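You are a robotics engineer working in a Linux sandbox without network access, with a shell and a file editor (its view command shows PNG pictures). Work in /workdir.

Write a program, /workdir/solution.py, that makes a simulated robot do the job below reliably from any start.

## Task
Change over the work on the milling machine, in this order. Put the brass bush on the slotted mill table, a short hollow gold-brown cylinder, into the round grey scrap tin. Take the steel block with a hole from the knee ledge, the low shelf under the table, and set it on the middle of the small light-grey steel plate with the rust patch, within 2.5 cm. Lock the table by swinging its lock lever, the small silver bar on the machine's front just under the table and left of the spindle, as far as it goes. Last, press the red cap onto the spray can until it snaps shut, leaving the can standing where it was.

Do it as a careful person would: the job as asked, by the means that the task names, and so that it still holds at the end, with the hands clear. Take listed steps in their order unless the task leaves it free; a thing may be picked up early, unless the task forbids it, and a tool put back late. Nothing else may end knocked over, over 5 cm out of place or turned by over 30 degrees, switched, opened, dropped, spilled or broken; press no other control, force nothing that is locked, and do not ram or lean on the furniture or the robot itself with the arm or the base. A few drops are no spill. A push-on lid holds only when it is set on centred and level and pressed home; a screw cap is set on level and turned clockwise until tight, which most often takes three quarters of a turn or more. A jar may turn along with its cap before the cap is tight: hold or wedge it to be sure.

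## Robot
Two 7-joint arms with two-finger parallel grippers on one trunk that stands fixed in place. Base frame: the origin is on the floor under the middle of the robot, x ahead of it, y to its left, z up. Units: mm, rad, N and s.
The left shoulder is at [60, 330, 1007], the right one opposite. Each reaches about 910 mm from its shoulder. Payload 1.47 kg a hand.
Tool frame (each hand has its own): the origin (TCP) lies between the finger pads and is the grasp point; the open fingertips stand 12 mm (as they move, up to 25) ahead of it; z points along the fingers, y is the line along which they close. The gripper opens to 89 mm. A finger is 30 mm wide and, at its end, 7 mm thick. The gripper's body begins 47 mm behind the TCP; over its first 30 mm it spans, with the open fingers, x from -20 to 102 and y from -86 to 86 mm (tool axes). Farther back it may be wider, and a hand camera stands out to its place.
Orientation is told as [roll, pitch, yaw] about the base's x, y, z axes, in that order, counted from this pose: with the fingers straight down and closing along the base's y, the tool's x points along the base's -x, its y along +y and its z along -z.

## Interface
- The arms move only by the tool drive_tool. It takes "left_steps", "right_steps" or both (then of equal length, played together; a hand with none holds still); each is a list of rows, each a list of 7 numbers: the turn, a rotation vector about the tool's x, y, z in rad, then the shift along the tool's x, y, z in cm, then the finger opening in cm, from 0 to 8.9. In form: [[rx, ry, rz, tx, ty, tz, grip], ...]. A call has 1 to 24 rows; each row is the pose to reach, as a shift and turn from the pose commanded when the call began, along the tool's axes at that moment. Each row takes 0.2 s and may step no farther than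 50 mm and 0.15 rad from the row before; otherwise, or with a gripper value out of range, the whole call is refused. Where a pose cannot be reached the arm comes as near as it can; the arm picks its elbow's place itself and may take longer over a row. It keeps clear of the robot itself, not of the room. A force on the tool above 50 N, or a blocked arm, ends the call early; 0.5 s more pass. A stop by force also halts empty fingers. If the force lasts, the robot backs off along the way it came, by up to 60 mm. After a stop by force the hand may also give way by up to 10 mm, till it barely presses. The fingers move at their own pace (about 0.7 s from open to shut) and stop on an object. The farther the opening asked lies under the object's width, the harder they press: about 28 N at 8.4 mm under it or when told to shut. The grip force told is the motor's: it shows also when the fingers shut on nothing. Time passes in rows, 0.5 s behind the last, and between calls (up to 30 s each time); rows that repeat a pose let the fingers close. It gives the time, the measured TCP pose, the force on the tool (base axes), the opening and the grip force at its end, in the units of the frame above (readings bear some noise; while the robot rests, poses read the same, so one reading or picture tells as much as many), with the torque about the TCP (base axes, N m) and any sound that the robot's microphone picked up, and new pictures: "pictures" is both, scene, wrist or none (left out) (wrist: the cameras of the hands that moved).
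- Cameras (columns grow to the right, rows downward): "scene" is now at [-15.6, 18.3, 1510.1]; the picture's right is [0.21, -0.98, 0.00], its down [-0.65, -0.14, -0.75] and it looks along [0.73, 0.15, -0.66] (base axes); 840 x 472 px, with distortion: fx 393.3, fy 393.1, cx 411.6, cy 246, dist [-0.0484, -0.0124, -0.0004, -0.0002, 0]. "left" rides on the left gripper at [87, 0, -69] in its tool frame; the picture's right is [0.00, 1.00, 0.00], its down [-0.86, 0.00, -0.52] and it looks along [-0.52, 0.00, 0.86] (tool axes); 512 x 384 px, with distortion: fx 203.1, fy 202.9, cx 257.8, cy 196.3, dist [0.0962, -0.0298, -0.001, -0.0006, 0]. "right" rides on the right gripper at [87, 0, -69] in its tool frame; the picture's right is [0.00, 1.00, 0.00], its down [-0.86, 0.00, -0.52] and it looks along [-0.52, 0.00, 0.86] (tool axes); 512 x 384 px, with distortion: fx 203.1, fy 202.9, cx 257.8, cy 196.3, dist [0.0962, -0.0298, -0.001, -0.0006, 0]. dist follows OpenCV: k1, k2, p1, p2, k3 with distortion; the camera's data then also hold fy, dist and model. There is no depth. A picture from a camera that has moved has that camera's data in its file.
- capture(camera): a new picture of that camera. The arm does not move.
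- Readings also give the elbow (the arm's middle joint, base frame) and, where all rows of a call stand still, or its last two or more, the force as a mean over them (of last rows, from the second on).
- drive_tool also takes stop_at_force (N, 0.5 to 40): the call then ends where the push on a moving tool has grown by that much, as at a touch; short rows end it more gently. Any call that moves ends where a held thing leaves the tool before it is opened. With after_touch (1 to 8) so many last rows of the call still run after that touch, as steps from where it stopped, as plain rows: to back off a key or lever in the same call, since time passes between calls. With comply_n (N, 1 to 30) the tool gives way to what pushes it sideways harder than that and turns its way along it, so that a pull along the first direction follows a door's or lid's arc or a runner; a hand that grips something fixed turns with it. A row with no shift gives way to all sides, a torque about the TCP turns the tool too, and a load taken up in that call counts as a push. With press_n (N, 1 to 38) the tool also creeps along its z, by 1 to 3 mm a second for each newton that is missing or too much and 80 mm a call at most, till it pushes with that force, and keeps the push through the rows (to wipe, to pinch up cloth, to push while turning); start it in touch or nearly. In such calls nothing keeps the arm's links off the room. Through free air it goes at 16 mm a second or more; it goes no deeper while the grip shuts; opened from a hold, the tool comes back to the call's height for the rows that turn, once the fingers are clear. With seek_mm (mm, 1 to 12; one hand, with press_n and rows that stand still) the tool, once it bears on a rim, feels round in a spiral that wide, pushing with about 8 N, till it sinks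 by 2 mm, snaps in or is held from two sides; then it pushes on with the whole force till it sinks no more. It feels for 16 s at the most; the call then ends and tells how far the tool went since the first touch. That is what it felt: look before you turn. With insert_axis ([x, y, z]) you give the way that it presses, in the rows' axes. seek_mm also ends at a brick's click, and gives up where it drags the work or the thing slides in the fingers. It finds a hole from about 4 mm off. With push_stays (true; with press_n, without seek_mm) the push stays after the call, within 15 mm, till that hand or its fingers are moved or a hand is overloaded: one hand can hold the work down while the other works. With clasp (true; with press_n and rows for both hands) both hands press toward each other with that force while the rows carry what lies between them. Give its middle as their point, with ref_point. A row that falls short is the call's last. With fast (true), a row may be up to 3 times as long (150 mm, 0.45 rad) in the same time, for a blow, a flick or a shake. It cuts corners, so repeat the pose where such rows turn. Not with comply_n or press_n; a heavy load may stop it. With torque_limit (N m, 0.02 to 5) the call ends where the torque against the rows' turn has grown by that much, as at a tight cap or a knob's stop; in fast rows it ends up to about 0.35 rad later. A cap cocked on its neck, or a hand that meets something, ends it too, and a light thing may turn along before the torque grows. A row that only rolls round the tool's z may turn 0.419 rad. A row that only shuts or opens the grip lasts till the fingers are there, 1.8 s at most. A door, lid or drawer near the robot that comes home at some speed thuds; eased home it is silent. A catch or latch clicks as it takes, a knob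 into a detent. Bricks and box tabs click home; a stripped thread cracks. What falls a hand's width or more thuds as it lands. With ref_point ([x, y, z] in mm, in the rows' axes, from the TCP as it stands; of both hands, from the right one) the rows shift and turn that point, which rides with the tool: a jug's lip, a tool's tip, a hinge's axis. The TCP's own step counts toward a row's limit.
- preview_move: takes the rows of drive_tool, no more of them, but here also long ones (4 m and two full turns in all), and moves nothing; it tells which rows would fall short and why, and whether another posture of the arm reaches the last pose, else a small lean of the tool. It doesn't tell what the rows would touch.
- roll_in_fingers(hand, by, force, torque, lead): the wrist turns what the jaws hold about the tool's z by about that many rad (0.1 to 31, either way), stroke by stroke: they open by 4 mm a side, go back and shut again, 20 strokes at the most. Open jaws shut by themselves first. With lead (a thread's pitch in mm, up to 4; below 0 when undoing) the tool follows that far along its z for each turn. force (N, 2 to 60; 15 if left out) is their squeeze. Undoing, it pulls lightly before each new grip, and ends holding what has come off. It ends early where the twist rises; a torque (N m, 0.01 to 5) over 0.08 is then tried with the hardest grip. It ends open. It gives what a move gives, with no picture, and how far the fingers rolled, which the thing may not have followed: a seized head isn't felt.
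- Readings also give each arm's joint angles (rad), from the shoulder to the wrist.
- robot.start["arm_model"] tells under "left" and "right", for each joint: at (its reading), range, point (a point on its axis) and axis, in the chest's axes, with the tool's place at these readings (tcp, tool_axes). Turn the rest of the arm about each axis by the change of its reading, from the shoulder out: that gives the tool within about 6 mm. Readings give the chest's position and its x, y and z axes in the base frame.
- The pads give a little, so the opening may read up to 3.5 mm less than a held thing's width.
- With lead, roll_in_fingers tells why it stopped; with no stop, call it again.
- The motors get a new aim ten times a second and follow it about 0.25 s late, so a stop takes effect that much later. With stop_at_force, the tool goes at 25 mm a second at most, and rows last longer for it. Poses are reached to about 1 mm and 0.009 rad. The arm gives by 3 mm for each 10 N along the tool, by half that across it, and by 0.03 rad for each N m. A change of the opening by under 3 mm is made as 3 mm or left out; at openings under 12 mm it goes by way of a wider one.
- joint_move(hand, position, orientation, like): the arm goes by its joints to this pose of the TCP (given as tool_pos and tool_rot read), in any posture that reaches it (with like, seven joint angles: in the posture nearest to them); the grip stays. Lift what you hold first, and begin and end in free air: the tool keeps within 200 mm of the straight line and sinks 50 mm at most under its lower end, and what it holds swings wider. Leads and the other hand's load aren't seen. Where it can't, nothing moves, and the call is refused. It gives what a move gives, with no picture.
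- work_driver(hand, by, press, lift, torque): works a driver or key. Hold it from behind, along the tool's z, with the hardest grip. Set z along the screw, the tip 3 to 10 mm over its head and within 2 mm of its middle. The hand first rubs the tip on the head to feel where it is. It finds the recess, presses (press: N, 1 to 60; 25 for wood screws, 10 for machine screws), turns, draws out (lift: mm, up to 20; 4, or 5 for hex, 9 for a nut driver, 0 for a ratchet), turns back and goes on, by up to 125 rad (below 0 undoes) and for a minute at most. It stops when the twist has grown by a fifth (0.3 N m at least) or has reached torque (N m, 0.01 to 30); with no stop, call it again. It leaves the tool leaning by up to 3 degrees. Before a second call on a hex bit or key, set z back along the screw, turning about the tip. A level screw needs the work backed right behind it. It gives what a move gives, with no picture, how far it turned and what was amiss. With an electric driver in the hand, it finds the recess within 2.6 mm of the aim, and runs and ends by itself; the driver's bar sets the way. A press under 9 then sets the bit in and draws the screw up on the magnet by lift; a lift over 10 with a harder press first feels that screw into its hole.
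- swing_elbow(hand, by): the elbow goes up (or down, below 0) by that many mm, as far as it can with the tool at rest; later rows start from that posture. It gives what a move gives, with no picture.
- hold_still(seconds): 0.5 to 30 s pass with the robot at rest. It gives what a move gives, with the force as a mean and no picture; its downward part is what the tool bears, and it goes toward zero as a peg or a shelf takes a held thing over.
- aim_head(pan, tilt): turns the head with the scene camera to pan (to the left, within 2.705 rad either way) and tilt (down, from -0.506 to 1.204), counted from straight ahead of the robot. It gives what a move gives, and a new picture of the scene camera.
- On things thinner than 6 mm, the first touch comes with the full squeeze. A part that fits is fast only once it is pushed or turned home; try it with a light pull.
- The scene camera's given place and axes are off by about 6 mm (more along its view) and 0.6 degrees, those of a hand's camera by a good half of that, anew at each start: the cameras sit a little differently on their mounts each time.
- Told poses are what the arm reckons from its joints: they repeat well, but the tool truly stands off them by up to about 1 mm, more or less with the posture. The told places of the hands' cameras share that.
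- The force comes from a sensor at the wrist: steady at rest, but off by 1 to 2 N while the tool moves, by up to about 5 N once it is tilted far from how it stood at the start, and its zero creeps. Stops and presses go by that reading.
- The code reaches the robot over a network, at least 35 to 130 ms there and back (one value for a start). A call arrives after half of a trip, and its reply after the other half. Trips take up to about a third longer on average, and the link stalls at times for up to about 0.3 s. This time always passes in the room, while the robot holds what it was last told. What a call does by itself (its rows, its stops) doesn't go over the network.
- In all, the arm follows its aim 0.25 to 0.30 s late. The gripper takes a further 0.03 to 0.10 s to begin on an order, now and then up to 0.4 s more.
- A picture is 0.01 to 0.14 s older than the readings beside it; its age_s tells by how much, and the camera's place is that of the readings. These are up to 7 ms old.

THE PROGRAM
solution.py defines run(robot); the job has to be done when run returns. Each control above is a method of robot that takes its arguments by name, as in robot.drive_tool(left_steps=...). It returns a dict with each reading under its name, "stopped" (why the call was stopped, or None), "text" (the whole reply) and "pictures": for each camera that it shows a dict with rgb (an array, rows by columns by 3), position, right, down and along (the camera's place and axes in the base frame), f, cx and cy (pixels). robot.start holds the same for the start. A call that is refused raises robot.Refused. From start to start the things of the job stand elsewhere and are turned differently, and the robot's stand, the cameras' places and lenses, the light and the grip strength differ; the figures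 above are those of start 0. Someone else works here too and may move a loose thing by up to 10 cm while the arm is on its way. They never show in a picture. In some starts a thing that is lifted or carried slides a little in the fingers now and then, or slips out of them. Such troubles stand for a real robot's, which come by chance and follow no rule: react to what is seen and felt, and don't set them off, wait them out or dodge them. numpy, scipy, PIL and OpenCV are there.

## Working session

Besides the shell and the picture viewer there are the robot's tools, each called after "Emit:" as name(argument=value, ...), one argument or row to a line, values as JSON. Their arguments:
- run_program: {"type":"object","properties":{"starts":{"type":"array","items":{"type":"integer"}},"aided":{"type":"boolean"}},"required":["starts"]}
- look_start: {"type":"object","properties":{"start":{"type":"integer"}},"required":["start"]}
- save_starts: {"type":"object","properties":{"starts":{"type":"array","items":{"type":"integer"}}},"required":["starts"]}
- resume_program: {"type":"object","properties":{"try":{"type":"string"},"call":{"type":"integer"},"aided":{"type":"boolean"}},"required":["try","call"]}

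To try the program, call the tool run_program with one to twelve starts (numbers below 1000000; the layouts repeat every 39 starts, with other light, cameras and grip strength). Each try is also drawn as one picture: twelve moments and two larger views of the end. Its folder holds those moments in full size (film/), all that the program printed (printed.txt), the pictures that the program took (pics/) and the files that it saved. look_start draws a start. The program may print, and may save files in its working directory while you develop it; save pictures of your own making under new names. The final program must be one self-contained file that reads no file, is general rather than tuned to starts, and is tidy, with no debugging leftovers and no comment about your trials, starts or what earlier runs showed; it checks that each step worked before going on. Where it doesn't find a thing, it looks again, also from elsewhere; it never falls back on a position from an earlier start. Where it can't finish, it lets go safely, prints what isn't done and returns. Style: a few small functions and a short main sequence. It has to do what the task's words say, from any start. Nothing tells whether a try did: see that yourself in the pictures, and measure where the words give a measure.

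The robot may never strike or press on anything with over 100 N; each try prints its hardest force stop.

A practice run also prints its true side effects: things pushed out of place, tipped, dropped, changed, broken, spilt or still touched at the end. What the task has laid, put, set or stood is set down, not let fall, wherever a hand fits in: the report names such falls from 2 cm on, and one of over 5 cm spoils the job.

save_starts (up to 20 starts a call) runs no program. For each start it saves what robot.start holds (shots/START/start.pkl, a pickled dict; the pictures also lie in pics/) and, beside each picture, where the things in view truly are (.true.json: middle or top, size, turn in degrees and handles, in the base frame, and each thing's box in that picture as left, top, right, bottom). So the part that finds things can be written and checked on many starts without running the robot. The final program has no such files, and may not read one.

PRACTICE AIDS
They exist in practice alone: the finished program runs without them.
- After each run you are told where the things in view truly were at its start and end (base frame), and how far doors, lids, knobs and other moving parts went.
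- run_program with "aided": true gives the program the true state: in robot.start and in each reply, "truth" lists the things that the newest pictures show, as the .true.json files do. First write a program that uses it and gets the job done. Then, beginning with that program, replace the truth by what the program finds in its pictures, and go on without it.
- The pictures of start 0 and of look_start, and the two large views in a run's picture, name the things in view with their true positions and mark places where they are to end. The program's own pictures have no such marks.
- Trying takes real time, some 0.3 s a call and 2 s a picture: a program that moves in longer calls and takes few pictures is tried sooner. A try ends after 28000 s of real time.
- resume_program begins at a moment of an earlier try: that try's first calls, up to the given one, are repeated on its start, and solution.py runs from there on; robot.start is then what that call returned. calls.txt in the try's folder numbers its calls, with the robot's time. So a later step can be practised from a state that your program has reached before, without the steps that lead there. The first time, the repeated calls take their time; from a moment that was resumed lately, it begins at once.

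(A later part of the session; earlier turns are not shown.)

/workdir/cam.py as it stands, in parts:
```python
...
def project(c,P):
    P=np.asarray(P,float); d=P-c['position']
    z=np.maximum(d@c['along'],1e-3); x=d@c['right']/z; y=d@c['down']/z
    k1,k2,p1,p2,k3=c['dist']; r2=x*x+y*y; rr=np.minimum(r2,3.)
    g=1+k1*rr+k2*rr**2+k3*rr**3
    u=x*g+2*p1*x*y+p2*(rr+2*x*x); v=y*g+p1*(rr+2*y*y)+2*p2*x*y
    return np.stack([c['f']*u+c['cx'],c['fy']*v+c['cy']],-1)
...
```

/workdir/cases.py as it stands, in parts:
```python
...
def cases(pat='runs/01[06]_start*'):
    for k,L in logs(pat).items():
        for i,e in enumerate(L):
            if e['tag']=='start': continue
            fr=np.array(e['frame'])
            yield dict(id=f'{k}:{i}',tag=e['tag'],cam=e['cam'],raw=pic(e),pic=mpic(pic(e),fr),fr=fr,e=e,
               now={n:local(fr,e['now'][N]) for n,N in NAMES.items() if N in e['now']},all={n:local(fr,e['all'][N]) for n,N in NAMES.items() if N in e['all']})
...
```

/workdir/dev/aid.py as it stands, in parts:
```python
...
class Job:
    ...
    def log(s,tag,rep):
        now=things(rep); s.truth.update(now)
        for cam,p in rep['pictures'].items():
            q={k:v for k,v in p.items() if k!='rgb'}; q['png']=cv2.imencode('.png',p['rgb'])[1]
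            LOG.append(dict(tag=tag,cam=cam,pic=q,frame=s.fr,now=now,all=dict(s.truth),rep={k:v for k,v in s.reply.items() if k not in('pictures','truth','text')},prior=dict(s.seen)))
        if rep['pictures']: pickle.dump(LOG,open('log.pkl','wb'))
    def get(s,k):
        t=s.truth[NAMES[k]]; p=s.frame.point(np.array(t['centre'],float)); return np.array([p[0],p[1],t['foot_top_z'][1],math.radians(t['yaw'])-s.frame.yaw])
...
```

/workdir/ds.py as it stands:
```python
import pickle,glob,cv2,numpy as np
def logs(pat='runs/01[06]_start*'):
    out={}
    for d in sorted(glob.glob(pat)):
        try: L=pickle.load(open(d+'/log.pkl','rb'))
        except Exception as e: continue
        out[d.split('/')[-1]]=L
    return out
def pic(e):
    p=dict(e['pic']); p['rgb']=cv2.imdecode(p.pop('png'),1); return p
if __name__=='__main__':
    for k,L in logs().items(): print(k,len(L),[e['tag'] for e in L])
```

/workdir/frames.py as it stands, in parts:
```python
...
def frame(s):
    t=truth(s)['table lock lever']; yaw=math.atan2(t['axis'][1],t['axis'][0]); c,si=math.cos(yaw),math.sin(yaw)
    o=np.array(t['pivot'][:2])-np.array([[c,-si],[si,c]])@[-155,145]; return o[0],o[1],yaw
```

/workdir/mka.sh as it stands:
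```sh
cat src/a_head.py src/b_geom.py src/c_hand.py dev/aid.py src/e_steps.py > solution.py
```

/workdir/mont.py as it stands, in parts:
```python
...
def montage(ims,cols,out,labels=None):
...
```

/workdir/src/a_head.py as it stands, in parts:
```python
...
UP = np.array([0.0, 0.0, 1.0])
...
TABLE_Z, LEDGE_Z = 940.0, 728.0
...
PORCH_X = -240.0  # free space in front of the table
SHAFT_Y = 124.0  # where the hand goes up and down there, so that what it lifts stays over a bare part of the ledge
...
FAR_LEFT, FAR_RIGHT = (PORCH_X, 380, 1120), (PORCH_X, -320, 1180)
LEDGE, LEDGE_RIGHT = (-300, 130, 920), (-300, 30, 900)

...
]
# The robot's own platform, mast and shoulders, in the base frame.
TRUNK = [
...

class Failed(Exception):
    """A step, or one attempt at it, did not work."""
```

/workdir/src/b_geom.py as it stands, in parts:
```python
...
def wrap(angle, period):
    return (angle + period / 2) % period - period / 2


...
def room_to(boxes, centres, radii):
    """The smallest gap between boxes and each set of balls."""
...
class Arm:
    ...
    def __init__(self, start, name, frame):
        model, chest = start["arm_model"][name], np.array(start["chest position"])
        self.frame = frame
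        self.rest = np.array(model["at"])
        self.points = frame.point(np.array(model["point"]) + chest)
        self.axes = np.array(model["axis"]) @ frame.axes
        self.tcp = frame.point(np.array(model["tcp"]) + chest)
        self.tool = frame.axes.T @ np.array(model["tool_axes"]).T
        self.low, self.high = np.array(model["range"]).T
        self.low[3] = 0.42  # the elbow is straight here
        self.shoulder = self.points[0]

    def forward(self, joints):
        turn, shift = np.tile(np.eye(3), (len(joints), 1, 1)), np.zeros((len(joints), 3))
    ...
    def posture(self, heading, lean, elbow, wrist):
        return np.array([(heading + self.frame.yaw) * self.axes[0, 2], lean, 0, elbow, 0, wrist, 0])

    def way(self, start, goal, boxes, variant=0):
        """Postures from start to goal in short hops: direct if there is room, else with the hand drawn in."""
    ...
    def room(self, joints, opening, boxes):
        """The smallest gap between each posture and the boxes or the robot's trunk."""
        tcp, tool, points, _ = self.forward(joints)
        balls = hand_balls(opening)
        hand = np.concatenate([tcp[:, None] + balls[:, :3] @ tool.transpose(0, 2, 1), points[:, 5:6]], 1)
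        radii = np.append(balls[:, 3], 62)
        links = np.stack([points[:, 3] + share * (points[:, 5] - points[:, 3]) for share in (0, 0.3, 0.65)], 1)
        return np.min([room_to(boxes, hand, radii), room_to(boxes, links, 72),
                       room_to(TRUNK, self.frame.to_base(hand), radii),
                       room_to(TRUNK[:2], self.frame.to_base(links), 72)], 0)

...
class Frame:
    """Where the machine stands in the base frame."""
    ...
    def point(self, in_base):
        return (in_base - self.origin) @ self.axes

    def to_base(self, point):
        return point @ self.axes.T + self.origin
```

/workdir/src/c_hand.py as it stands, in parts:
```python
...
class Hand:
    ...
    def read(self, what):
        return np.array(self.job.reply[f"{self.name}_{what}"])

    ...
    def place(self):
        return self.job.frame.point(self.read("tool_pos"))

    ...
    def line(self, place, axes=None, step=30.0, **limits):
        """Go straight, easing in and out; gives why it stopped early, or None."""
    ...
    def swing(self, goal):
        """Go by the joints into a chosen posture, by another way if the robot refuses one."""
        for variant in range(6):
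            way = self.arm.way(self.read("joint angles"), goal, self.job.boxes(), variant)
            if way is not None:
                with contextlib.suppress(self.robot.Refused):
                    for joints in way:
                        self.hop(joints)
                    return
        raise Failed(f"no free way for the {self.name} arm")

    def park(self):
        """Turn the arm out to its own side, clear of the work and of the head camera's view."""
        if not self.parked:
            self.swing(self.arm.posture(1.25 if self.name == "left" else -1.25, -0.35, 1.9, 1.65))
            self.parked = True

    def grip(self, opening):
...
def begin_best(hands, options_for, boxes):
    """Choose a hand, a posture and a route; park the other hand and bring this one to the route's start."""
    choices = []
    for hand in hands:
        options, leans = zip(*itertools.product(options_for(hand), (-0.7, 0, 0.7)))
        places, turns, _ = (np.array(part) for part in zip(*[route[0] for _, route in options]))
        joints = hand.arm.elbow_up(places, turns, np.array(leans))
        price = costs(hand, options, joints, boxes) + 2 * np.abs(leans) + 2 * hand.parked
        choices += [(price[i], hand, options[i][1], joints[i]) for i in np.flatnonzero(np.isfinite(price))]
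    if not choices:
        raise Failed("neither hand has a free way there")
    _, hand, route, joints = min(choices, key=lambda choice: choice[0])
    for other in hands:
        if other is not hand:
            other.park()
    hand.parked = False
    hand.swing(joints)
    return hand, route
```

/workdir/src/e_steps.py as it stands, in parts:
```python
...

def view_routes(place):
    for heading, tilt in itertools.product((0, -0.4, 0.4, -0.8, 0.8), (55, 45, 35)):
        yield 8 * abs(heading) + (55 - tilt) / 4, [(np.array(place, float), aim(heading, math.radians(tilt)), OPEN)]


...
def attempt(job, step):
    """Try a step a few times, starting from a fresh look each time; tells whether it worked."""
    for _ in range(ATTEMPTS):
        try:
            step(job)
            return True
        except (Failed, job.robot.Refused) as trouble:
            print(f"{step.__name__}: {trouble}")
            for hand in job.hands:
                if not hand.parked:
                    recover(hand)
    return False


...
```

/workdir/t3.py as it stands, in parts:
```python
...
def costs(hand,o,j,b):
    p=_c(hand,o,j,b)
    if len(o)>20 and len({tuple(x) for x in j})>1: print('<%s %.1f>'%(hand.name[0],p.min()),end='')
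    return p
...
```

```bash
cd /workdir && python - <<'EOF'
p='src/a_head.py'; s=open(p).read()
a=s.index("# The robot's own platform"); b=s.index("class Failed")
s=s[:a]+'''# The robot's own platform and mast, its shoulders, and its arms when they are parked, in the base frame.
TRUNK = [(-150, 175, -440, 440, 0, 745, 0), (-60, -60, 0, 0, 0, 1650, 50)]
SHOULDERS = [(60, 60, 330, 330, 0, 1085, 80), (60, 60, -330, -330, 0, 1085, 80)]
PARKED = {"left": [(20, 60, 240, 330, 1085, 1400, 70), (60, 220, 330, 720, 1120, 1400, 70)],
          "right": [(20, 60, -330, -240, 1085, 1400, 70), (60, 220, -720, -330, 1120, 1400, 70)]}


'''+s[b:]
s=s.replace("LEDGE, LEDGE_RIGHT = (-300, 130, 920), (-300, 30, 900)","LEDGE, LEDGE_RIGHT = (PORCH_X, SHAFT_Y, 960), (PORCH_X - 30, 30, 900)")
open(p,'w').write(s)
p='src/b_geom.py'; s=open(p).read()
s=s.replace('''        self.shoulder = self.points[0]
''','''        self.shoulder = self.points[0]
        self.body = TRUNK + PARKED["right" if name == "left" else "left"]
''')
s=s.replace('''room_to(TRUNK, self.frame.to_base(hand), radii),
                       room_to(TRUNK[:2], self''','''room_to(self.body + SHOULDERS, self.frame.to_base(hand), radii),
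                       room_to(self.body, self''')
s=s.replace("the boxes or the robot's trunk","the boxes or the rest of the robot")
open(p,'w').write(s)
p='src/c_hand.py'; s=open(p).read()
s=s.replace('''        """Go by the joints into a chosen posture, by another way if the robot refuses one."""
        for variant in range(6):''','''        """Go by the joints into a posture, by another way if the robot refuses one; tells whether there was a way."""
        for variant in range(4):''')
s=s.replace('''                    return
        raise Failed(f"no free way for the {self.name} arm")
''','''                    return True
        return False
''')
s=s.replace('''        if not self.parked:
            self.swing(self.arm.posture(1.25 if self.name == "left" else -1.25, -0.35, 1.9, 1.65))
            self.parked = True
''','''        posture = self.arm.posture(1.25 if self.name == "left" else -1.25, -0.35, 1.9, 1.65)
        self.parked = self.parked or self.swing(posture)
        if not self.parked:
            raise Failed(f"no free way to park the {self.name} arm")
''').replace("clear of the work and of the head camera's view","clear of the work and of the other arm")
a=s.index("        price = costs(hand, options, joints, boxes) + 2")
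s=s[:a]+'''        price = costs(hand, options, joints, boxes) + 2 * np.abs(leans) + abs(joints[:, 4]) + 1.5 * hand.parked
        choices += [(price[i], hand, options[i][1], joints[i]) for i in np.argsort(price)[:3] if np.isfinite(price[i])]
    for _, hand, route, joints in sorted(choices, key=lambda choice: choice[0]):
        for other in hands:
            if other is not hand:
                other.park()
        hand.parked = False
        if hand.swing(joints):
            return hand, route
    raise Failed("neither hand has a free way there")
'''
open(p,'w').write(s)
p='src/e_steps.py'; s=open(p).read()
s=s.replace('''def view_routes(place):
    for heading, tilt in itertools.product((0, -0.4, 0.4, -0.8, 0.8), (55, 45, 35)):
        yield 8 * abs(heading) + (55 - tilt) / 4, [''','''def view_routes(place):
    best = 55 if place[2] > 1000 else 40
    for heading, tilt in itertools.product((0, -0.4, 0.4, -0.8, 0.8), (best, best - 10, best - 20, best + 10)):
        yield 8 * abs(heading) + abs(best - tilt) / 4, [''')
open(p,'w').write(s)
EOF
sh mka.sh; python t3.py 17 20 7 0 3 25 2>&1 | tail
```

```text
start 20: <l inf><r 2.6>[2:177,177,193][3:40,34,34]<l 0.0><r 0.0>[3:34,34,134]<l inf><r 3.0>[1:134,113,113]bush right tilt 30; <l 0.0><r 0.0>[2:58,57,134]<l 0.0><r 0.0>[1:134,56,56]<l 5.5><r 5.1>[1:56,56,115]block right tilt 45; [6:39,21,84][3:193,86,104]left left <l inf><r 2.6>[3:100,94,193][3:84,34,34]<l inf><r 7.4>[1:34,34,80]cap right tilt 50; [2:42,39,84]All done.
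    11 s
start 7: <l inf><r 2.5>[2:165,165,193][2:91,32,32]<l 0.0><r 0.0>[3:32,32,134]<l inf><r 2.1>[1:134,83,83]bush right tilt 15; <l 0.0><r 0.0>[2:44,44,134]<l 0.0><r 0.0>[1:134,56,56]<l 4.0><r 5.1>[1:56,56,118]block right tilt 45; [6:50,37,110][3:193,97,97]left left <l inf><r 2.5>[3:98,98,193][3:110,32,32]<l inf><r 6.0>[1:32,32,68]cap right tilt 50; [2:42,31,110]All done.
    11 s
start 0: <l 0.0><r 0.0>[3:154,140,177][2:165,89,140]<l 0.0><r 3.4>[2:140,112,127][2:177,115,115]<l 0.0><r inf>[1:115,91,91]bush left tilt 15; <l 0.0><r 3.4>[2:62,61,115]<l 0.0><r 0.0>[1:115,56,56]<l 8.8><r 14.6>[1:56,56,80]block left tilt 55; [2:72,58,177][2:127,30,54]right right <l 0.0><r 0.0>[2:54,54,140]<l inf><r 1.9>[1:140,90,90]cap right tilt 50; [2:42,34,127]All done.
    8 s
start 3: <l 0.0><r 0.0>[3:172,76,177][2:105,98,140]<l 0.0><r 6.4>[2:140,112,127][2:177,90,90]<l 0.0><r inf>[1:90,90,92]bush left tilt 15; <l 0.0><r 6.4>[2:62,62,90]<l 2.0><r 2.5>[1:90,55,55]<l 16.0><r 6.7>[2:55,41,177][6:127,79,102]block right tilt 63; [3:35,35,59]right right <l 0.0><r 0.0>[2:59,59,140]<l 5.1><r 1.9>[1:140,92,92]cap right tilt 50; [2:42,32,127]All done.
    7 s
start 25: <l 0.0><r 0.0>[3:209,114,178][2:106,103,140]<l 0.0><r 3.4>[2:140,112,127][2:178,115,115]<l 0.0><r inf>[1:115,86,86]bush left tilt 15; <l 0.0><r 3.4>[1:51,51,115]<l 0.0><r 0.0>[1:115,56,56]<l 7.5><r 7.9>[1:56,56,116]block left tilt 45; [2:45,45,178][3:127,42,54]right right <l 0.0><r 0.0>[2:54,54,140]<l 7.1><r 1.9>[1:140,90,90]cap right tilt 50; [2:42,33,127]All done.
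    8 s
```

```bash
cd /workdir && python - <<'EOF'
from cases import *; from mont import montage
C=[c for c in cases('runs/017_start*') if c['tag']=='scan']
print(len(C))
sel=[c for c in C if c['id'].split(':')[0] in('017_start10','017_start7','017_start16')]
sel=sel[:16]
montage([c['pic']['rgb'] for c in sel],4,'v/a.png',[c['id'][4:]+' '+c['cam'] for c in sel])
EOF
```

```text
58
```

View /workdir/v/a.png

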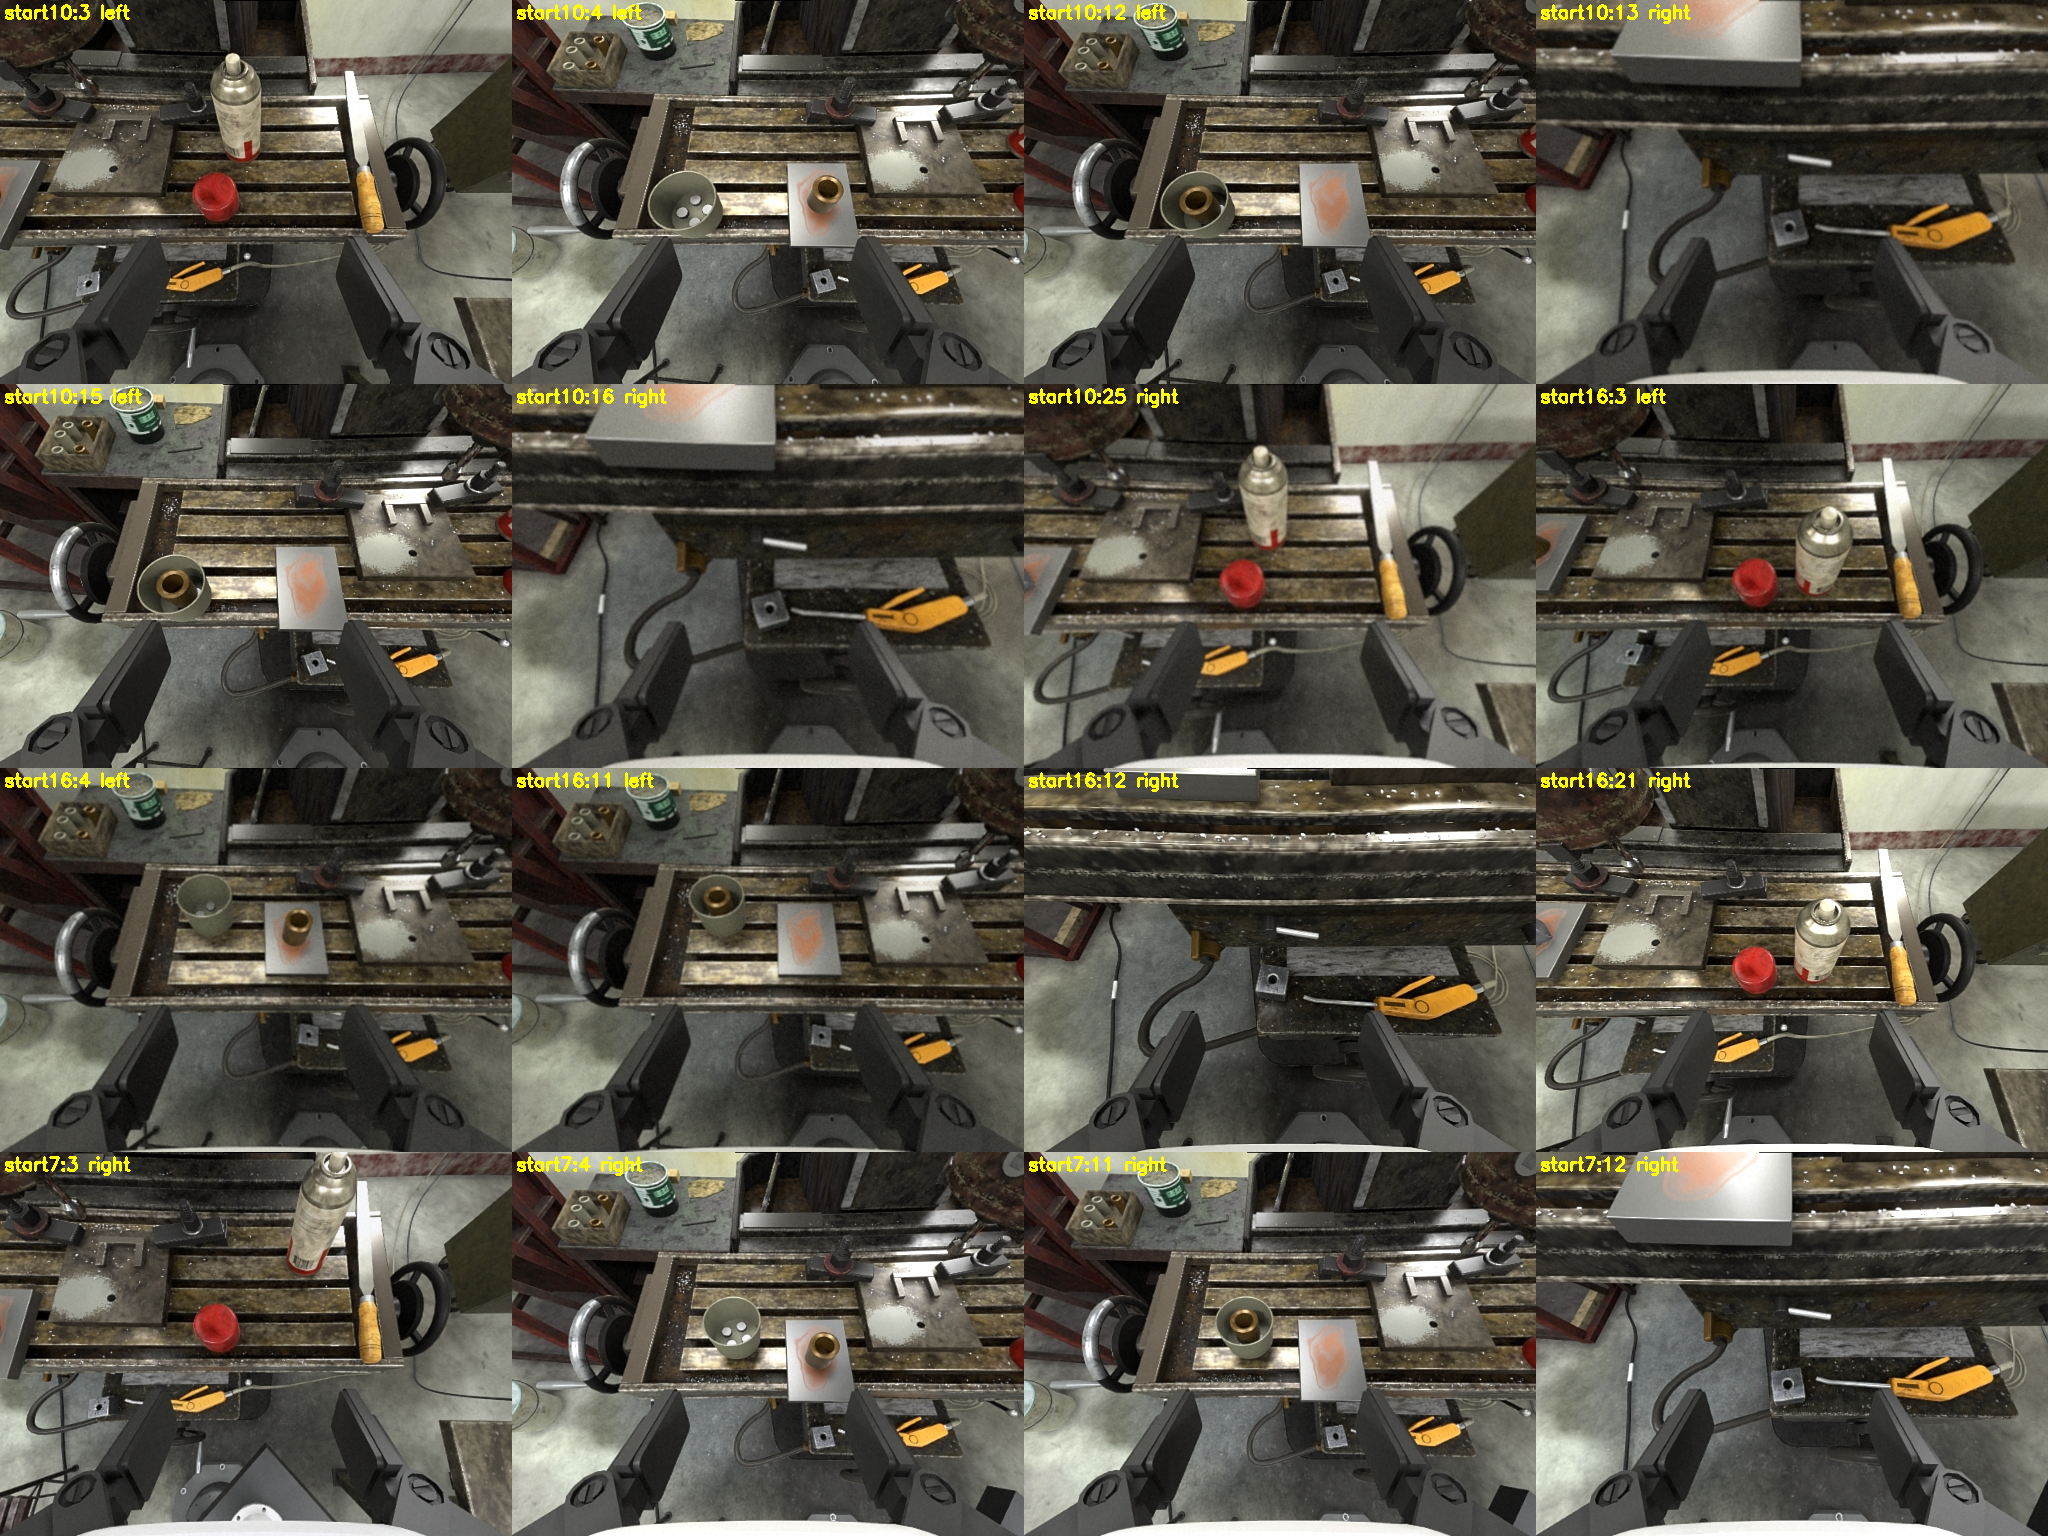

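```bash
cd /workdir && cat > t8.py <<'EOF'
from cases import *; from cam import *
C=[c for c in cases('runs/01[067]_start*') if c['cam']!='scene']
def ring(r,d,n=24): a=np.arange(n)*2*np.pi/n; return np.stack([r*np.cos(a),r*np.sin(a),0*a-d],1)
M={'bush top':('bush',ring(17.5,0),('look bush','scan','held bush')),'bush hole':('bush',ring(8,0),('look bush','scan','held bush')),
 'tin in':('tin',ring(35,0),('look tin','scan')),'plate':('plate',np.array([[x,y,0] for x in(-58,-40,40,58) for y in(-42,42)]),('look plate','scan','look bush')),
 'rust':('plate',ring(14,0),('scan',)),'block':('block',ring(15,0),('look block','held block')),'cap':('cap',ring(20,0),('look cap','scan','held cap')),
 'nozzle':('can',ring(3,0),('look can','scan')),'dome':('can',ring(22,25),('look can','scan')),'label':('can',ring(15,100),('scan',)),'canfoot':('can',ring(32,157)[10:15],('scan',))}
for k,(n,pts,tags) in M.items():
  for tag in tags:
    v=[]
    for c in C:
        if c['tag']==tag and n in c['now']:
            p=c['now'][n]; uv=project(c['pic'],p[:3]+pts).astype(np.float32)
            if (uv<5).any() or (uv[:,0]>500).any() or (uv[:,1]>300).any() or (tag=='scan' and abs(p[1]-c['pic']['position'][1])>200): continue
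            s=np.log(cv2.remap(cv2.GaussianBlur(c['pic']['rgb'],(0,0),1),uv[None],None,1)[0]+8.)
            v.append(np.median([s.mean(1),s[:,0]-s[:,1],s[:,1]-s[:,2]],1))
    v=np.array(v)
    if len(v): print(f'{k:10}{tag:11}{len(v):4}',*[f'{nm} {np.round(np.percentile(v[:,i],[0,5,50,95,100]),2)}' for i,nm in enumerate('Lab')])
v=[]
for c in C:
    if c['tag']=='scan' and c['pic']['position'][2]>1200:
        y=c['pic']['position'][1]; P=np.array([[x,y+d,940] for x in(-125,-60,0,60) for d in range(-100,100,10)])
        s=np.log(cv2.remap(cv2.GaussianBlur(c['pic']['rgb'],(0,0),1),project(c['pic'],P).astype(np.float32)[None],None,1)[0]+8.); v.append(np.array([s.mean(1),s[:,0]-s[:,1],s[:,1]-s[:,2]]).T)
v=np.vstack(v); print('table',*[np.round(np.percentile(v[:,i],[1,5,25,50,75,95,99]),2) for i in range(3)])
v=[]
for c in C:
    s=np.log(c['pic']['rgb'][340:375,5:50].reshape(-1,3).mean(0)+8.)
    if c['tag']=='scan': v.append([s.mean(),s[0]-s[1],s[1]-s[2]])
v=np.array(v); print('finger',*[np.round(np.percentile(v[:,i],[0,5,50,95,100]),2) for i in range(3)])
EOF
python t8.py
```

```text
bush top  look bush    53 L [3.98 4.1  4.34 4.58 4.66] a [0.18 0.19 0.22 0.25 0.26] b [0.43 0.45 0.49 0.53 0.55]
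bush top  scan         27 L [3.83 4.02 4.51 4.81 4.93] a [0.14 0.16 0.18 0.23 0.23] b [0.31 0.32 0.41 0.48 0.5 ]
bush top  held bush    49 L [3.64 3.72 4.01 4.36 4.51] a [0.17 0.18 0.22 0.26 0.27] b [0.38 0.42 0.51 0.6  0.61]
bush hole look bush    53 L [2.96 3.09 3.4  4.2  4.58] a [0.21 0.22 0.31 0.35 0.37] b [0.39 0.41 0.76 0.86 0.89]
bush hole scan         27 L [3.37 3.43 3.65 3.88 3.9 ] a [0.25 0.26 0.28 0.32 0.32] b [0.66 0.7  0.78 0.82 0.83]
bush hole held bush    49 L [2.72 2.85 3.12 3.83 3.96] a [0.27 0.29 0.32 0.35 0.36] b [0.53 0.58 0.77 0.82 0.85]
tin in    look tin     48 L [3.82 3.93 4.11 4.37 4.46] a [0.   0.   0.02 0.06 0.06] b [0.15 0.16 0.2  0.23 0.24]
tin in    scan         27 L [4.2  4.27 4.51 4.77 4.81] a [-0.01 -0.01  0.01  0.07  0.07] b [0.15 0.16 0.19 0.22 0.22]
plate     look plate   20 L [4.63 4.63 5.1  5.45 5.49] a [-0.05 -0.03  0.    0.02  0.05] b [0.01 0.02 0.04 0.06 0.07]
plate     scan         27 L [4.77 4.93 5.13 5.3  5.35] a [-0.02 -0.02 -0.    0.05  0.05] b [0.   0.   0.03 0.06 0.07]
plate     look bush    37 L [4.77 4.96 5.15 5.37 5.49] a [-0.02 -0.02  0.    0.04  0.05] b [0.   0.01 0.03 0.07 0.07]
rust      scan         27 L [3.89 4.05 4.9  5.17 5.3 ] a [0.15 0.16 0.29 0.33 0.33] b [0.19 0.2  0.26 0.4  0.68]
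block     look block   47 L [4.24 4.29 4.92 5.51 5.55] a [-0.07 -0.03 -0.01  0.01  0.05] b [-0.06 -0.04 -0.01  0.02  0.03]
block     held block   44 L [4.14 4.48 5.1  5.53 5.57] a [-0.07 -0.04 -0.01  0.01  0.05] b [-0.05 -0.04 -0.01  0.01  0.03]
cap       look cap     35 L [3.92 4.03 4.32 4.52 4.55] a [0.98 1.01 1.11 1.17 1.22] b [0.09 0.11 0.15 0.18 0.2 ]
cap       scan         20 L [4.23 4.25 4.39 4.59 4.66] a [1.1  1.12 1.18 1.21 1.23] b [0.11 0.11 0.16 0.18 0.2 ]
nozzle    look can     18 L [5.33 5.34 5.44 5.54 5.55] a [-0.02 -0.    0.03  0.07  0.09] b [0.03 0.04 0.11 0.16 0.16]
nozzle    scan         18 L [4.94 5.02 5.47 5.55 5.57] a [-0.   -0.    0.02  0.07  0.08] b [0.   0.   0.09 0.17 0.18]
dome      look can     18 L [4.58 4.65 4.9  5.13 5.13] a [0.01 0.03 0.05 0.09 0.1 ] b [0.14 0.15 0.18 0.22 0.22]
dome      scan         18 L [4.71 4.74 5.01 5.16 5.18] a [0.01 0.02 0.04 0.06 0.08] b [0.14 0.14 0.17 0.19 0.19]
label     scan         20 L [4.95 4.97 5.07 5.27 5.29] a [0.03 0.04 0.06 0.08 0.11] b [0.14 0.14 0.17 0.19 0.2 ]
canfoot   scan         20 L [3.89 3.91 4.17 4.44 4.75] a [0.14 0.15 0.53 0.96 1.01] b [0.15 0.17 0.28 0.32 0.34]
table [3.47 3.85 4.38 4.64 4.96 5.35 5.48] [-0.01  0.    0.06  0.1   0.13  0.38  1.19] [0.01 0.04 0.14 0.21 0.27 0.36 0.47]
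finger [4.49 4.53 4.9  5.26 5.28] [-0.04 -0.02 -0.01  0.04  0.04] [0.04 0.05 0.08 0.12 0.12]
```

```bash
cd /workdir && cat > src/d_see.py <<'EOF'


# ---------------------------------------------------------------- seeing

class View:
    """A picture made ready for matching: undistorted, with its brightness, tints and edge directions."""

    def __init__(self, picture, frame):
        lens = np.array([[picture["f"], 0, picture["cx"]], [0, picture["fy"], picture["cy"]], [0, 0, 1]])
        twice = np.diag([2, 2, 1]) @ lens
        height, width, _ = picture["rgb"].shape
        maps = cv2.initUndistortRectifyMap(lens, np.array(picture["dist"]), None, twice, (2 * width, 2 * height), 5)
        rgb = cv2.remap(picture["rgb"], *maps, cv2.INTER_CUBIC, borderMode=cv2.BORDER_REPLICATE)
        logs = np.log(cv2.GaussianBlur(np.float32(rgb), (0, 0), 1.6) + 8)
        slope = cv2.Sobel(logs, -1, 1, 0) + 1j * cv2.Sobel(logs, -1, 0, 1)
        edge = (slope ** 2).sum(2) / (cv2.GaussianBlur((abs(slope) ** 2).sum(2), (0, 0), 5) + 0.02)
        self.edge = edge / (abs(edge) + 0.7)  # its phase is twice the direction across the edge
        self.light = logs.mean(2)
        self.tint = logs[..., 0] - logs[..., 1] + 1j * (logs[..., 1] - logs[..., 2])
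        self.eye = frame.point(np.array(picture["position"]))
        self.matrix = np.float32(twice @ np.array([picture[axis] for axis in ("right", "down", "along")]) @ frame.axes)

    def pixels(self, points):
        """Column + i row of each point."""
        u, v, depth = np.moveaxis(np.float32(points - self.eye) @ self.matrix.T, -1, 0)
        return (u + 1j * v) / np.maximum(depth, 1e-3)

    def read(self, layer, pixels):
        """The layer's values there, and NaN outside the picture."""
        rows, columns = np.rint(pixels.imag), np.rint(pixels.real)
        inside = (rows >= 0) & (rows < layer.shape[0]) & (columns >= 0) & (columns < layer.shape[1])
        return np.where(inside, layer[np.int32(rows * inside), np.int32(columns * inside)], np.nan)

    def edge_fit(self, strokes):
        """How well edges in the picture run along each set of short strokes, from -1 to 1."""
        ends = self.pixels(strokes)
        along = ends[..., 1] - ends[..., 0] + 1e-6
        fit = -(self.read(self.edge, ends.mean(-1)) * along.conj() / along).real
        return np.nan_to_num(fit).mean(-1)

    def tint_fit(self, points, tints):
        """How well each set of points shows the tints (red, its spread, yellow, its spread), from 0 to 1."""
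        seen = self.read(self.tint, self.pixels(points))
        off = ((seen.real - tints[:, 0]) / tints[:, 1]) ** 2 + ((seen.imag - tints[:, 2]) / tints[:, 3]) ** 2
        return np.nan_to_num(1 / (1 + off ** 2)).mean(-1)


def ring(radius, depth, count=24, arc=math.pi):
    """Points of a level circle under a thing's top; an arc is the part that faces the camera."""
    angles = np.linspace(-arc, arc, count + 1)
    return np.stack([radius * np.cos(angles), radius * np.sin(angles), np.full(count + 1, -depth)], 1)


def oblong(half_x, half_y, count=8):
    corners = np.array([(half_x, half_y, 0), (-half_x, half_y, 0), (-half_x, -half_y, 0), (half_x, -half_y, 0)])
    return [np.linspace(a, b, count + 1) for a, b in zip(corners, np.roll(corners, 1, 0))]


def flanks(radius, top, bottom, count=8):
    return [np.linspace((0.15 * radius, side * radius, -top), (0.15 * radius, side * radius, -bottom), count + 1)
            for side in (-0.99, 0.99)]


class Kind:
    """A thing's size, the lines of its outline, the tints of its faces and what it may stand on."""

    def __init__(self, width, height, period, lines, faces, grounds):
        self.width, self.height, self.period, self.grounds = width, height, period, grounds
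        self.strokes = np.vstack([np.stack([line[:-1], line[1:]], 1) for line in lines])
        self.points = np.vstack([points[1:] for points, _ in faces])
        self.tints = np.vstack([np.tile(tint, (len(points) - 1, 1)) for points, tint in faces])

    def placed(self, view, poses, points):
        """The points for each pose; a round thing is turned to face the camera."""
        turn = poses[:, 3] if self.period else np.arctan2(*(view.eye[:2] - poses[:, :2]).T[::-1])
        axes = Rotation.from_rotvec(np.outer(turn, UP)).as_matrix()
        placed = np.float32(points.reshape(-1, 3)) @ np.float32(axes.transpose(0, 2, 1)) + np.float32(poses[:, None, :3])
        return placed.reshape(len(poses), *points.shape)

    def tint_fit(self, view, poses):
        return view.tint_fit(self.placed(view, poses, self.points), self.tints)

    def fit(self, view, poses):
        return view.edge_fit(self.placed(view, poses, self.strokes)) * (self.tint_fit(view, poses) + 0.3)


BRASS, RUST, RED = (0.25, 0.11, 0.6, 0.3), (0.26, 0.16, 0.25, 0.15), (1.1, 0.4, 0.15, 0.2)
STEEL, OLIVE, CREAM = (0, 0.09, 0.01, 0.08), (0.015, 0.06, 0.19, 0.07), (0.05, 0.08, 0.15, 0.08)
ON_TABLE, ON_PLATE, ON_CAN = ((-170, 110, -400, 450, z) for z in (TABLE_Z, TABLE_Z + 16, TABLE_Z + 130))
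ON_LEDGE = (-277, -150, -168, 164, LEDGE_Z)
KINDS = {
    "bush": Kind(42, 45, 0, [ring(21, 2), ring(14, 1)], [(ring(17, 0, 12), BRASS), (ring(9, 0, 6), BRASS)],
                 [ON_TABLE, ON_PLATE]),
    "tin": Kind(86, 60, 0, [ring(42.5, 0, 48)], [(ring(36, 0, 16), OLIVE), (ring(36, 25, 12), OLIVE)], [ON_TABLE]),
    "plate": Kind(100, 16, math.pi, oblong(70, 50, 10), [(ring(46, 0, 16), STEEL), (ring(15, 0, 6), RUST)], [ON_TABLE]),
    "block": Kind(42, 36, math.pi / 2, [*oblong(21, 21), ring(7.5, 1, 16)], [(ring(16, 0, 12), STEEL)],
                  [ON_LEDGE, ON_TABLE, ON_PLATE]),
    "cap": Kind(66, 46, 0, [ring(33, 2, 36)], [(ring(28, 0, 16), RED), (ring(12, 0, 6), RED)],
                [ON_TABLE, ON_PLATE, ON_CAN]),
    "can": Kind(66, 161, 0, [ring(8, 1, 12), ring(15, 13, 16), ring(33, 39), *flanks(33, 45, 155), ring(33, 160, 8, 1.3)],
                [(ring(3, 0, 4), CREAM), (ring(24, 26, 8), CREAM), (ring(15, 100, 6), CREAM)], [ON_TABLE]),
}


def grid(*axes):
    return np.stack(np.meshgrid(*axes), -1).reshape(-1, len(axes))


def best_pose(fit, poses, steps):
    """The best fitting pose and its fit: the best of the given poses are improved in ever finer steps."""
    nudges = np.unique(grid(*[(-step, 0, step) for step in steps]), axis=0)
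    for share, keep in ((0.6, 60), (0.4, 20), (0.25, 6), (0.15, 3), (0.1, 1), (0, 1)):
        fits = np.concatenate([fit(part) for part in np.array_split(poses, 1 + len(poses) // 4000)])
        poses = (poses[np.argsort(-fits)[:keep], None] + share * nudges).reshape(-1, len(steps))
    return poses[0], fits.max()


def find(view, kind):
    """Where in the picture's reach the thing stands best, and how well it fits there."""
    spots = np.vstack([grid(np.arange(x0, x1, 3), np.arange(y0, y1, 3), z + kind.height, 0)
                       for x0, x1, y0, y1, z in kind.grounds])
    spots = spots[(np.linalg.norm(spots[:, :3] - view.eye, axis=1) < 480) & (spots[:, 2] < view.eye[2] - 50)]
    spots = spots[kind.tint_fit(view, spots) > 0.25] if len(spots) else spots
    if not len(spots):
        return None, 0
    poses = spots[:, None] + np.outer(np.arange(0, kind.period or 0.1, 0.175), [0, 0, 0, 1])
    return best_pose(lambda poses: kind.fit(view, poses), poses.reshape(-1, 4), (3, 3, 0, 0.15 * bool(kind.period)))
EOF
cat > ev.py <<'EOF'
import sys,time,multiprocessing as mp,pickle
exec(open('src/a_head.py').read()+open('src/b_geom.py').read()+open('src/d_see.py').read())
cv2.setNumThreads(1)
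from cases import cases
pat=sys.argv[1]; names=sys.argv[2].split(',')
def one(c):
    v=View(c['raw'],Frame(*c['fr'])); out=[]
    for n in names:
        if c['tag']=='scan' or c['tag']=='look '+n:
            t=time.time(); p,f=find(v,KINDS[n]); T=c['all'].get(n)
            vis=n in c['now'] and np.linalg.norm(T[:3]-v.eye)<470 and abs(T[1]-v.eye[1])<260 and 0<v.pixels(T[:3]).imag<600
            out.append((c['id'],c['tag'],n,p,f,T,vis,time.time()-t))
    return out
if __name__=='__main__':
    C=[{k:c[k] for k in('id','tag','raw','fr','now','all')} for c in cases(pat) if c['cam']!='scene' and (c['tag']=='scan' or c['tag'][5:] in names and c['tag'][:4]=='look')]
    with mp.Pool(2) as P: R=sum(P.map(one,C,4),[])
    pickle.dump(R,open('v/ev.pkl','wb'))
    for n in names:
      for tag in('scan','look '+n):
        good=[];bad=[];E=[];tt=[]
        for i,tg,m,p,f,T,vis,t in R:
            if m!=n or tg!=tag: continue
            tt.append(t)
            if p is not None and T is not None and np.linalg.norm((p-T)[:2])<(16 if tag=='scan' else 8) and abs(p[2]-T[2])<(20 if tag=='scan' else 6):
                d=p-T; d[3]=np.degrees(wrap(d[3],KINDS[n].period)) if KINDS[n].period else 0
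                if vis: good.append((round(float(f),2),i)); E.append(d)
            else: bad.append((round(float(f),2),i,'MISS' if vis else ''))
        if not tt: continue
        print(f'{tag:10}{n:6} n={len(good)} t={np.mean(tt):.1f} fit',np.percentile([g[0] for g in good] or [0],[10,50]).round(2),sorted(good)[:2],'| err mean',np.mean(E,0).round(1),'max',np.abs(E).max(0).round(1) if E else '')
        if bad: print('      false',sorted(bad)[::-1][:3],'misses',[b[:2] for b in bad if b[2]][:8])
EOF
export OMP_NUM_THREADS=1 OPENBLAS_NUM_THREADS=1; time python ev.py 'runs/017_start*' bush,tin,plate,block,cap,can
```

```text
scan      bush   n=27 t=0.0 fit [0.55 0.59] [(0.49, '017_start5:4'), (0.5, '017_start5:8')] | err mean [ 2.6  1.7 -2.5  0. ] max [12.5  9.  16.   0. ]
      false [(0.29, '017_start16:3', ''), (0.28, '017_start15:3', ''), (0.27, '017_start5:3', '')] misses []
look bush bush   n=20 t=0.1 fit [0.69 0.78] [(0.45, '017_start10:5'), (0.61, '017_start10:6')] | err mean [0.2 1.8 1.6 0. ] max [4.8 4.4 4.  0. ]
      false [(0.79, '017_start14:5', 'MISS'), (0.69, '017_start14:10', 'MISS'), (0.59, '017_start20:10', 'MISS')] misses [(0.79, '017_start14:5'), (0.69, '017_start14:10'), (0.59, '017_start20:10')]
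scan      tin    n=27 t=0.1 fit [0.36 0.61] [(0.34, '017_start17:14'), (0.35, '017_start17:12')] | err mean [0.2 3.5 0.  0. ] max [ 7.5 10.7  0.   0. ]
      false [(0.56, '017_start15:6', ''), (0.55, '017_start15:3', ''), (0.47, '017_start5:7', '')] misses []
look tin  tin    n=20 t=0.1 fit [0.34 0.47] [(0.3, '017_start17:9'), (0.32, '017_start14:7')] | err mean [-1.   1.8  0.   0. ] max [6.  5.4 0.  0. ]
scan      plate  n=24 t=0.6 fit [0.53 0.6 ] [(0.51, '017_start10:15'), (0.52, '017_start17:4')] | err mean [  0.4   2.4   0.  -90. ] max [ 6.1  5.4  0.  90. ]
      false [(0.56, '017_start13:4', 'MISS'), (0.48, '017_start16:4', 'MISS'), (0.44, '017_start10:4', 'MISS')] misses [(0.44, '017_start10:4'), (0.56, '017_start13:4'), (0.48, '017_start16:4'), (0.28, '017_start7:12')]
look plateplate  n=8 t=0.9 fit [0.38 0.43] [(0.33, '017_start15:20'), (0.4, '017_start13:18')] | err mean [  1.6   0.1   0.  -44.9] max [ 7.6  7.5  0.  90. ]
      false [(0.48, '017_start15:18', 'MISS'), (0.46, '017_start5:19', 'MISS'), (0.43, '017_start7:17', 'MISS')] misses [(0.41, '017_start10:21'), (0.35, '017_start12:17'), (0.32, '017_start13:20'), (0.28, '017_start14:17'), (0.48, '017_start15:18'), (0.31, '017_start16:17'), (0.33, '017_start20:17'), (0.46, '017_start5:19')]
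scan      block  n=11 t=0.6 fit [0.55 0.71] [(0.45, '017_start5:16'), (0.55, '017_start12:12')] | err mean [-1.5  2.  -0.8  0.2] max [6.  7.4 3.  1.4]
      false [(0.49, '017_start20:3', ''), (0.48, '017_start16:21', ''), (0.47, '017_start10:3', '')] misses []
look blockblock  n=14 t=0.5 fit [0.54 0.66] [(0.41, '017_start5:17'), (0.53, '017_start5:22')] | err mean [-1.3  0.9 -0.6 -0.1] max [6.2 6.4 3.  2.3]
      false [(0.85, '017_start16:18', 'MISS'), (0.84, '017_start14:18', 'MISS'), (0.82, '017_start15:21', 'MISS')] misses [(0.6, '017_start13:16'), (0.84, '017_start14:18'), (0.82, '017_start15:21'), (0.85, '017_start16:18'), (0.71, '017_start20:18'), (0.6, '017_start7:18')]
scan      cap    n=20 t=0.1 fit [0.43 0.53] [(0.43, '017_start14:21'), (0.43, '017_start15:24')] | err mean [-0.4  1.8  1.   0. ] max [ 7.9 10.2  1.   0. ]
      false [(0.18, '017_start12:4', ''), (0.18, '017_start12:11', ''), (0.17, '017_start7:4', '')] misses []
look cap  cap    n=14 t=0.1 fit [0.34 0.49] [(0.32, '017_start7:26'), (0.33, '017_start14:22')] | err mean [-1.4  0.9  0.6  0. ] max [4.4 5.8 1.  0. ]
      false [(0.36, '017_start14:26', 'MISS'), (0.35, '017_start15:29', 'MISS')] misses [(0.36, '017_start14:26'), (0.35, '017_start15:29')]
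scan      can    n=19 t=0.2 fit [0.33 0.4 ] [(0.29, '017_start17:3'), (0.31, '017_start7:21')] | err mean [ 3.9  0.7 -0.2  0. ] max [10.4  3.6  1.   0. ]
      false [(0.48, '017_start10:3', 'MISS'), (0.3, '017_start10:4', ''), (0.26, '017_start5:4', '')] misses [(0.48, '017_start10:3')]
look can  can    n=7 t=0.2 fit [0.3  0.37] [(0.3, '017_start13:27'), (0.3, '017_start14:24')] | err mean [ 1.2  1.9 -0.1  0. ] max [3.8 5.4 1.  0. ]
      false [(0.32, '017_start16:24', 'MISS')] misses [(0.32, '017_start16:24')]
real	1m8.675s
user	2m11.609s
sys	0m0.459s
```

```bash
cd /workdir && cat > show.py <<'EOF'
import sys,pickle
exec(open('src/a_head.py').read()+open('src/b_geom.py').read()+open('src/d_see.py').read())
from cases import cases; from mont import montage
import glob
ims=[]
for a in sys.argv[1:]:
    run,i,n=a.split(':'); run=glob.glob('runs/'+run.replace('_','_start'))[0]
    c=[c for c in cases(run) if c['id'].endswith(':'+i)][0]; v=View(c['raw'],Frame(*c['fr'])); k=KINDS[n]; p,f=find(v,k); T=c['all'].get(n)
    P=c['raw']; lens=np.array([[P["f"],0,P["cx"]],[0,P["fy"],P["cy"]],[0,0,1]])
    im=cv2.remap(P['rgb'],*cv2.initUndistortRectifyMap(lens,np.array(P['dist']),None,np.diag([2,2,1])@lens,(1024,768),5),cv2.INTER_CUBIC)
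    for q,col in ((T,(0,255,0)),(p,(255,0,255))):
        if q is None: continue
        q=q.copy()
        if q is T and n=='plate': q[3]+=np.pi/2
        for s in v.pixels(k.placed(v,q[None],k.strokes))[0]: cv2.circle(im,(int(s[0].real),int(s[0].imag)),1,col,-1)
    u=v.pixels(p[:3]); x=int(np.clip(u.real-190,0,644)); y=int(np.clip(u.imag-170,0,388)); ims.append(im[y:y+380,x:x+380])
    print(a,c['tag'],p.round(1),round(float(f),2),'true',None if T is None else T.round(1),'tint %.2f'%k.tint_fit(v,p[None])[0])
montage(ims,5,'v/a.png',sys.argv[1:])
EOF
python show.py 017_14:5:bush 017_14:10:bush 017_15:6:tin 017_5:7:tin 017_17:14:tin 017_13:4:plate 017_15:18:plate 017_5:19:plate 017_20:3:block 017_16:21:block 017_16:18:block 017_14:26:cap 017_10:3:can 017_16:24:can 017_10:4:can
```

```text
017_14:5:bush look bush [-65.6 205.7 985.    0. ] 0.79 true [ -60.   203.  1001.    -1.6] tint 0.92
017_14:10:bush look bush [-22.4 370.1 985.    0. ] 0.69 true [-18.  369.  997.   -1.3] tint 0.81
017_15:6:tin scan [ -18.2 -280.8 1000.     0. ] 0.56 true [ -43.   336.  1000.    -2.4] tint 0.94
017_5:7:tin scan [ -62.  -311.6 1000.     0. ] 0.47 true [ -16.   347.  1000.     2.8] tint 0.69
017_17:14:tin scan [ -38.4  326.  1000.     0. ] 0.34 true [ -38.   321.  1000.     3.1] tint 0.41
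017_13:4:plate scan [-78.5 212.8 956.    0. ] 0.56 true [-60.  212.  956.   -1.6] tint 0.79
017_15:18:plate look plate [-42.8 198.  956.    0. ] 0.48 true [-60.  200.  956.   -1.6] tint 0.85
017_5:19:plate look plate [-45.  144.2 956.    0. ] 0.46 true [-60.  146.  956.   -1.6] tint 0.85
017_20:3:block scan [ 3.220e+01 -3.376e+02  9.760e+02  1.000e-01] 0.49 true [-232.8  135.1  764.    -1.3] tint 1.00
017_16:21:block scan [  22.3 -338.2  976.     0. ] 0.48 true [-62.  198.  992.    2.3] tint 0.98
017_16:18:block look block [-6.340e+01  1.955e+02  9.760e+02  8.000e-01] 0.85 true [-62.  198.  992.    2.3] tint 0.99
017_14:26:cap look cap [-108.8 -253.4 1002.     0. ] 0.36 true [ -92.  -253.  1116.    -1.7] tint 0.96
017_10:3:can scan [   3.4 -188.8 1101.     0. ] 0.48 true [ -12. -195. 1101.    2.] tint 0.95
017_16:24:can look can [ -78.5 -279.4 1101.     0. ] 0.32 true [-104.  -254.  1101.     3.1] tint 0.73
017_10:4:can scan [-163.7  351.2 1101.     0. ] 0.3 true [ -12. -195. 1101.    2.] tint 0.84
```

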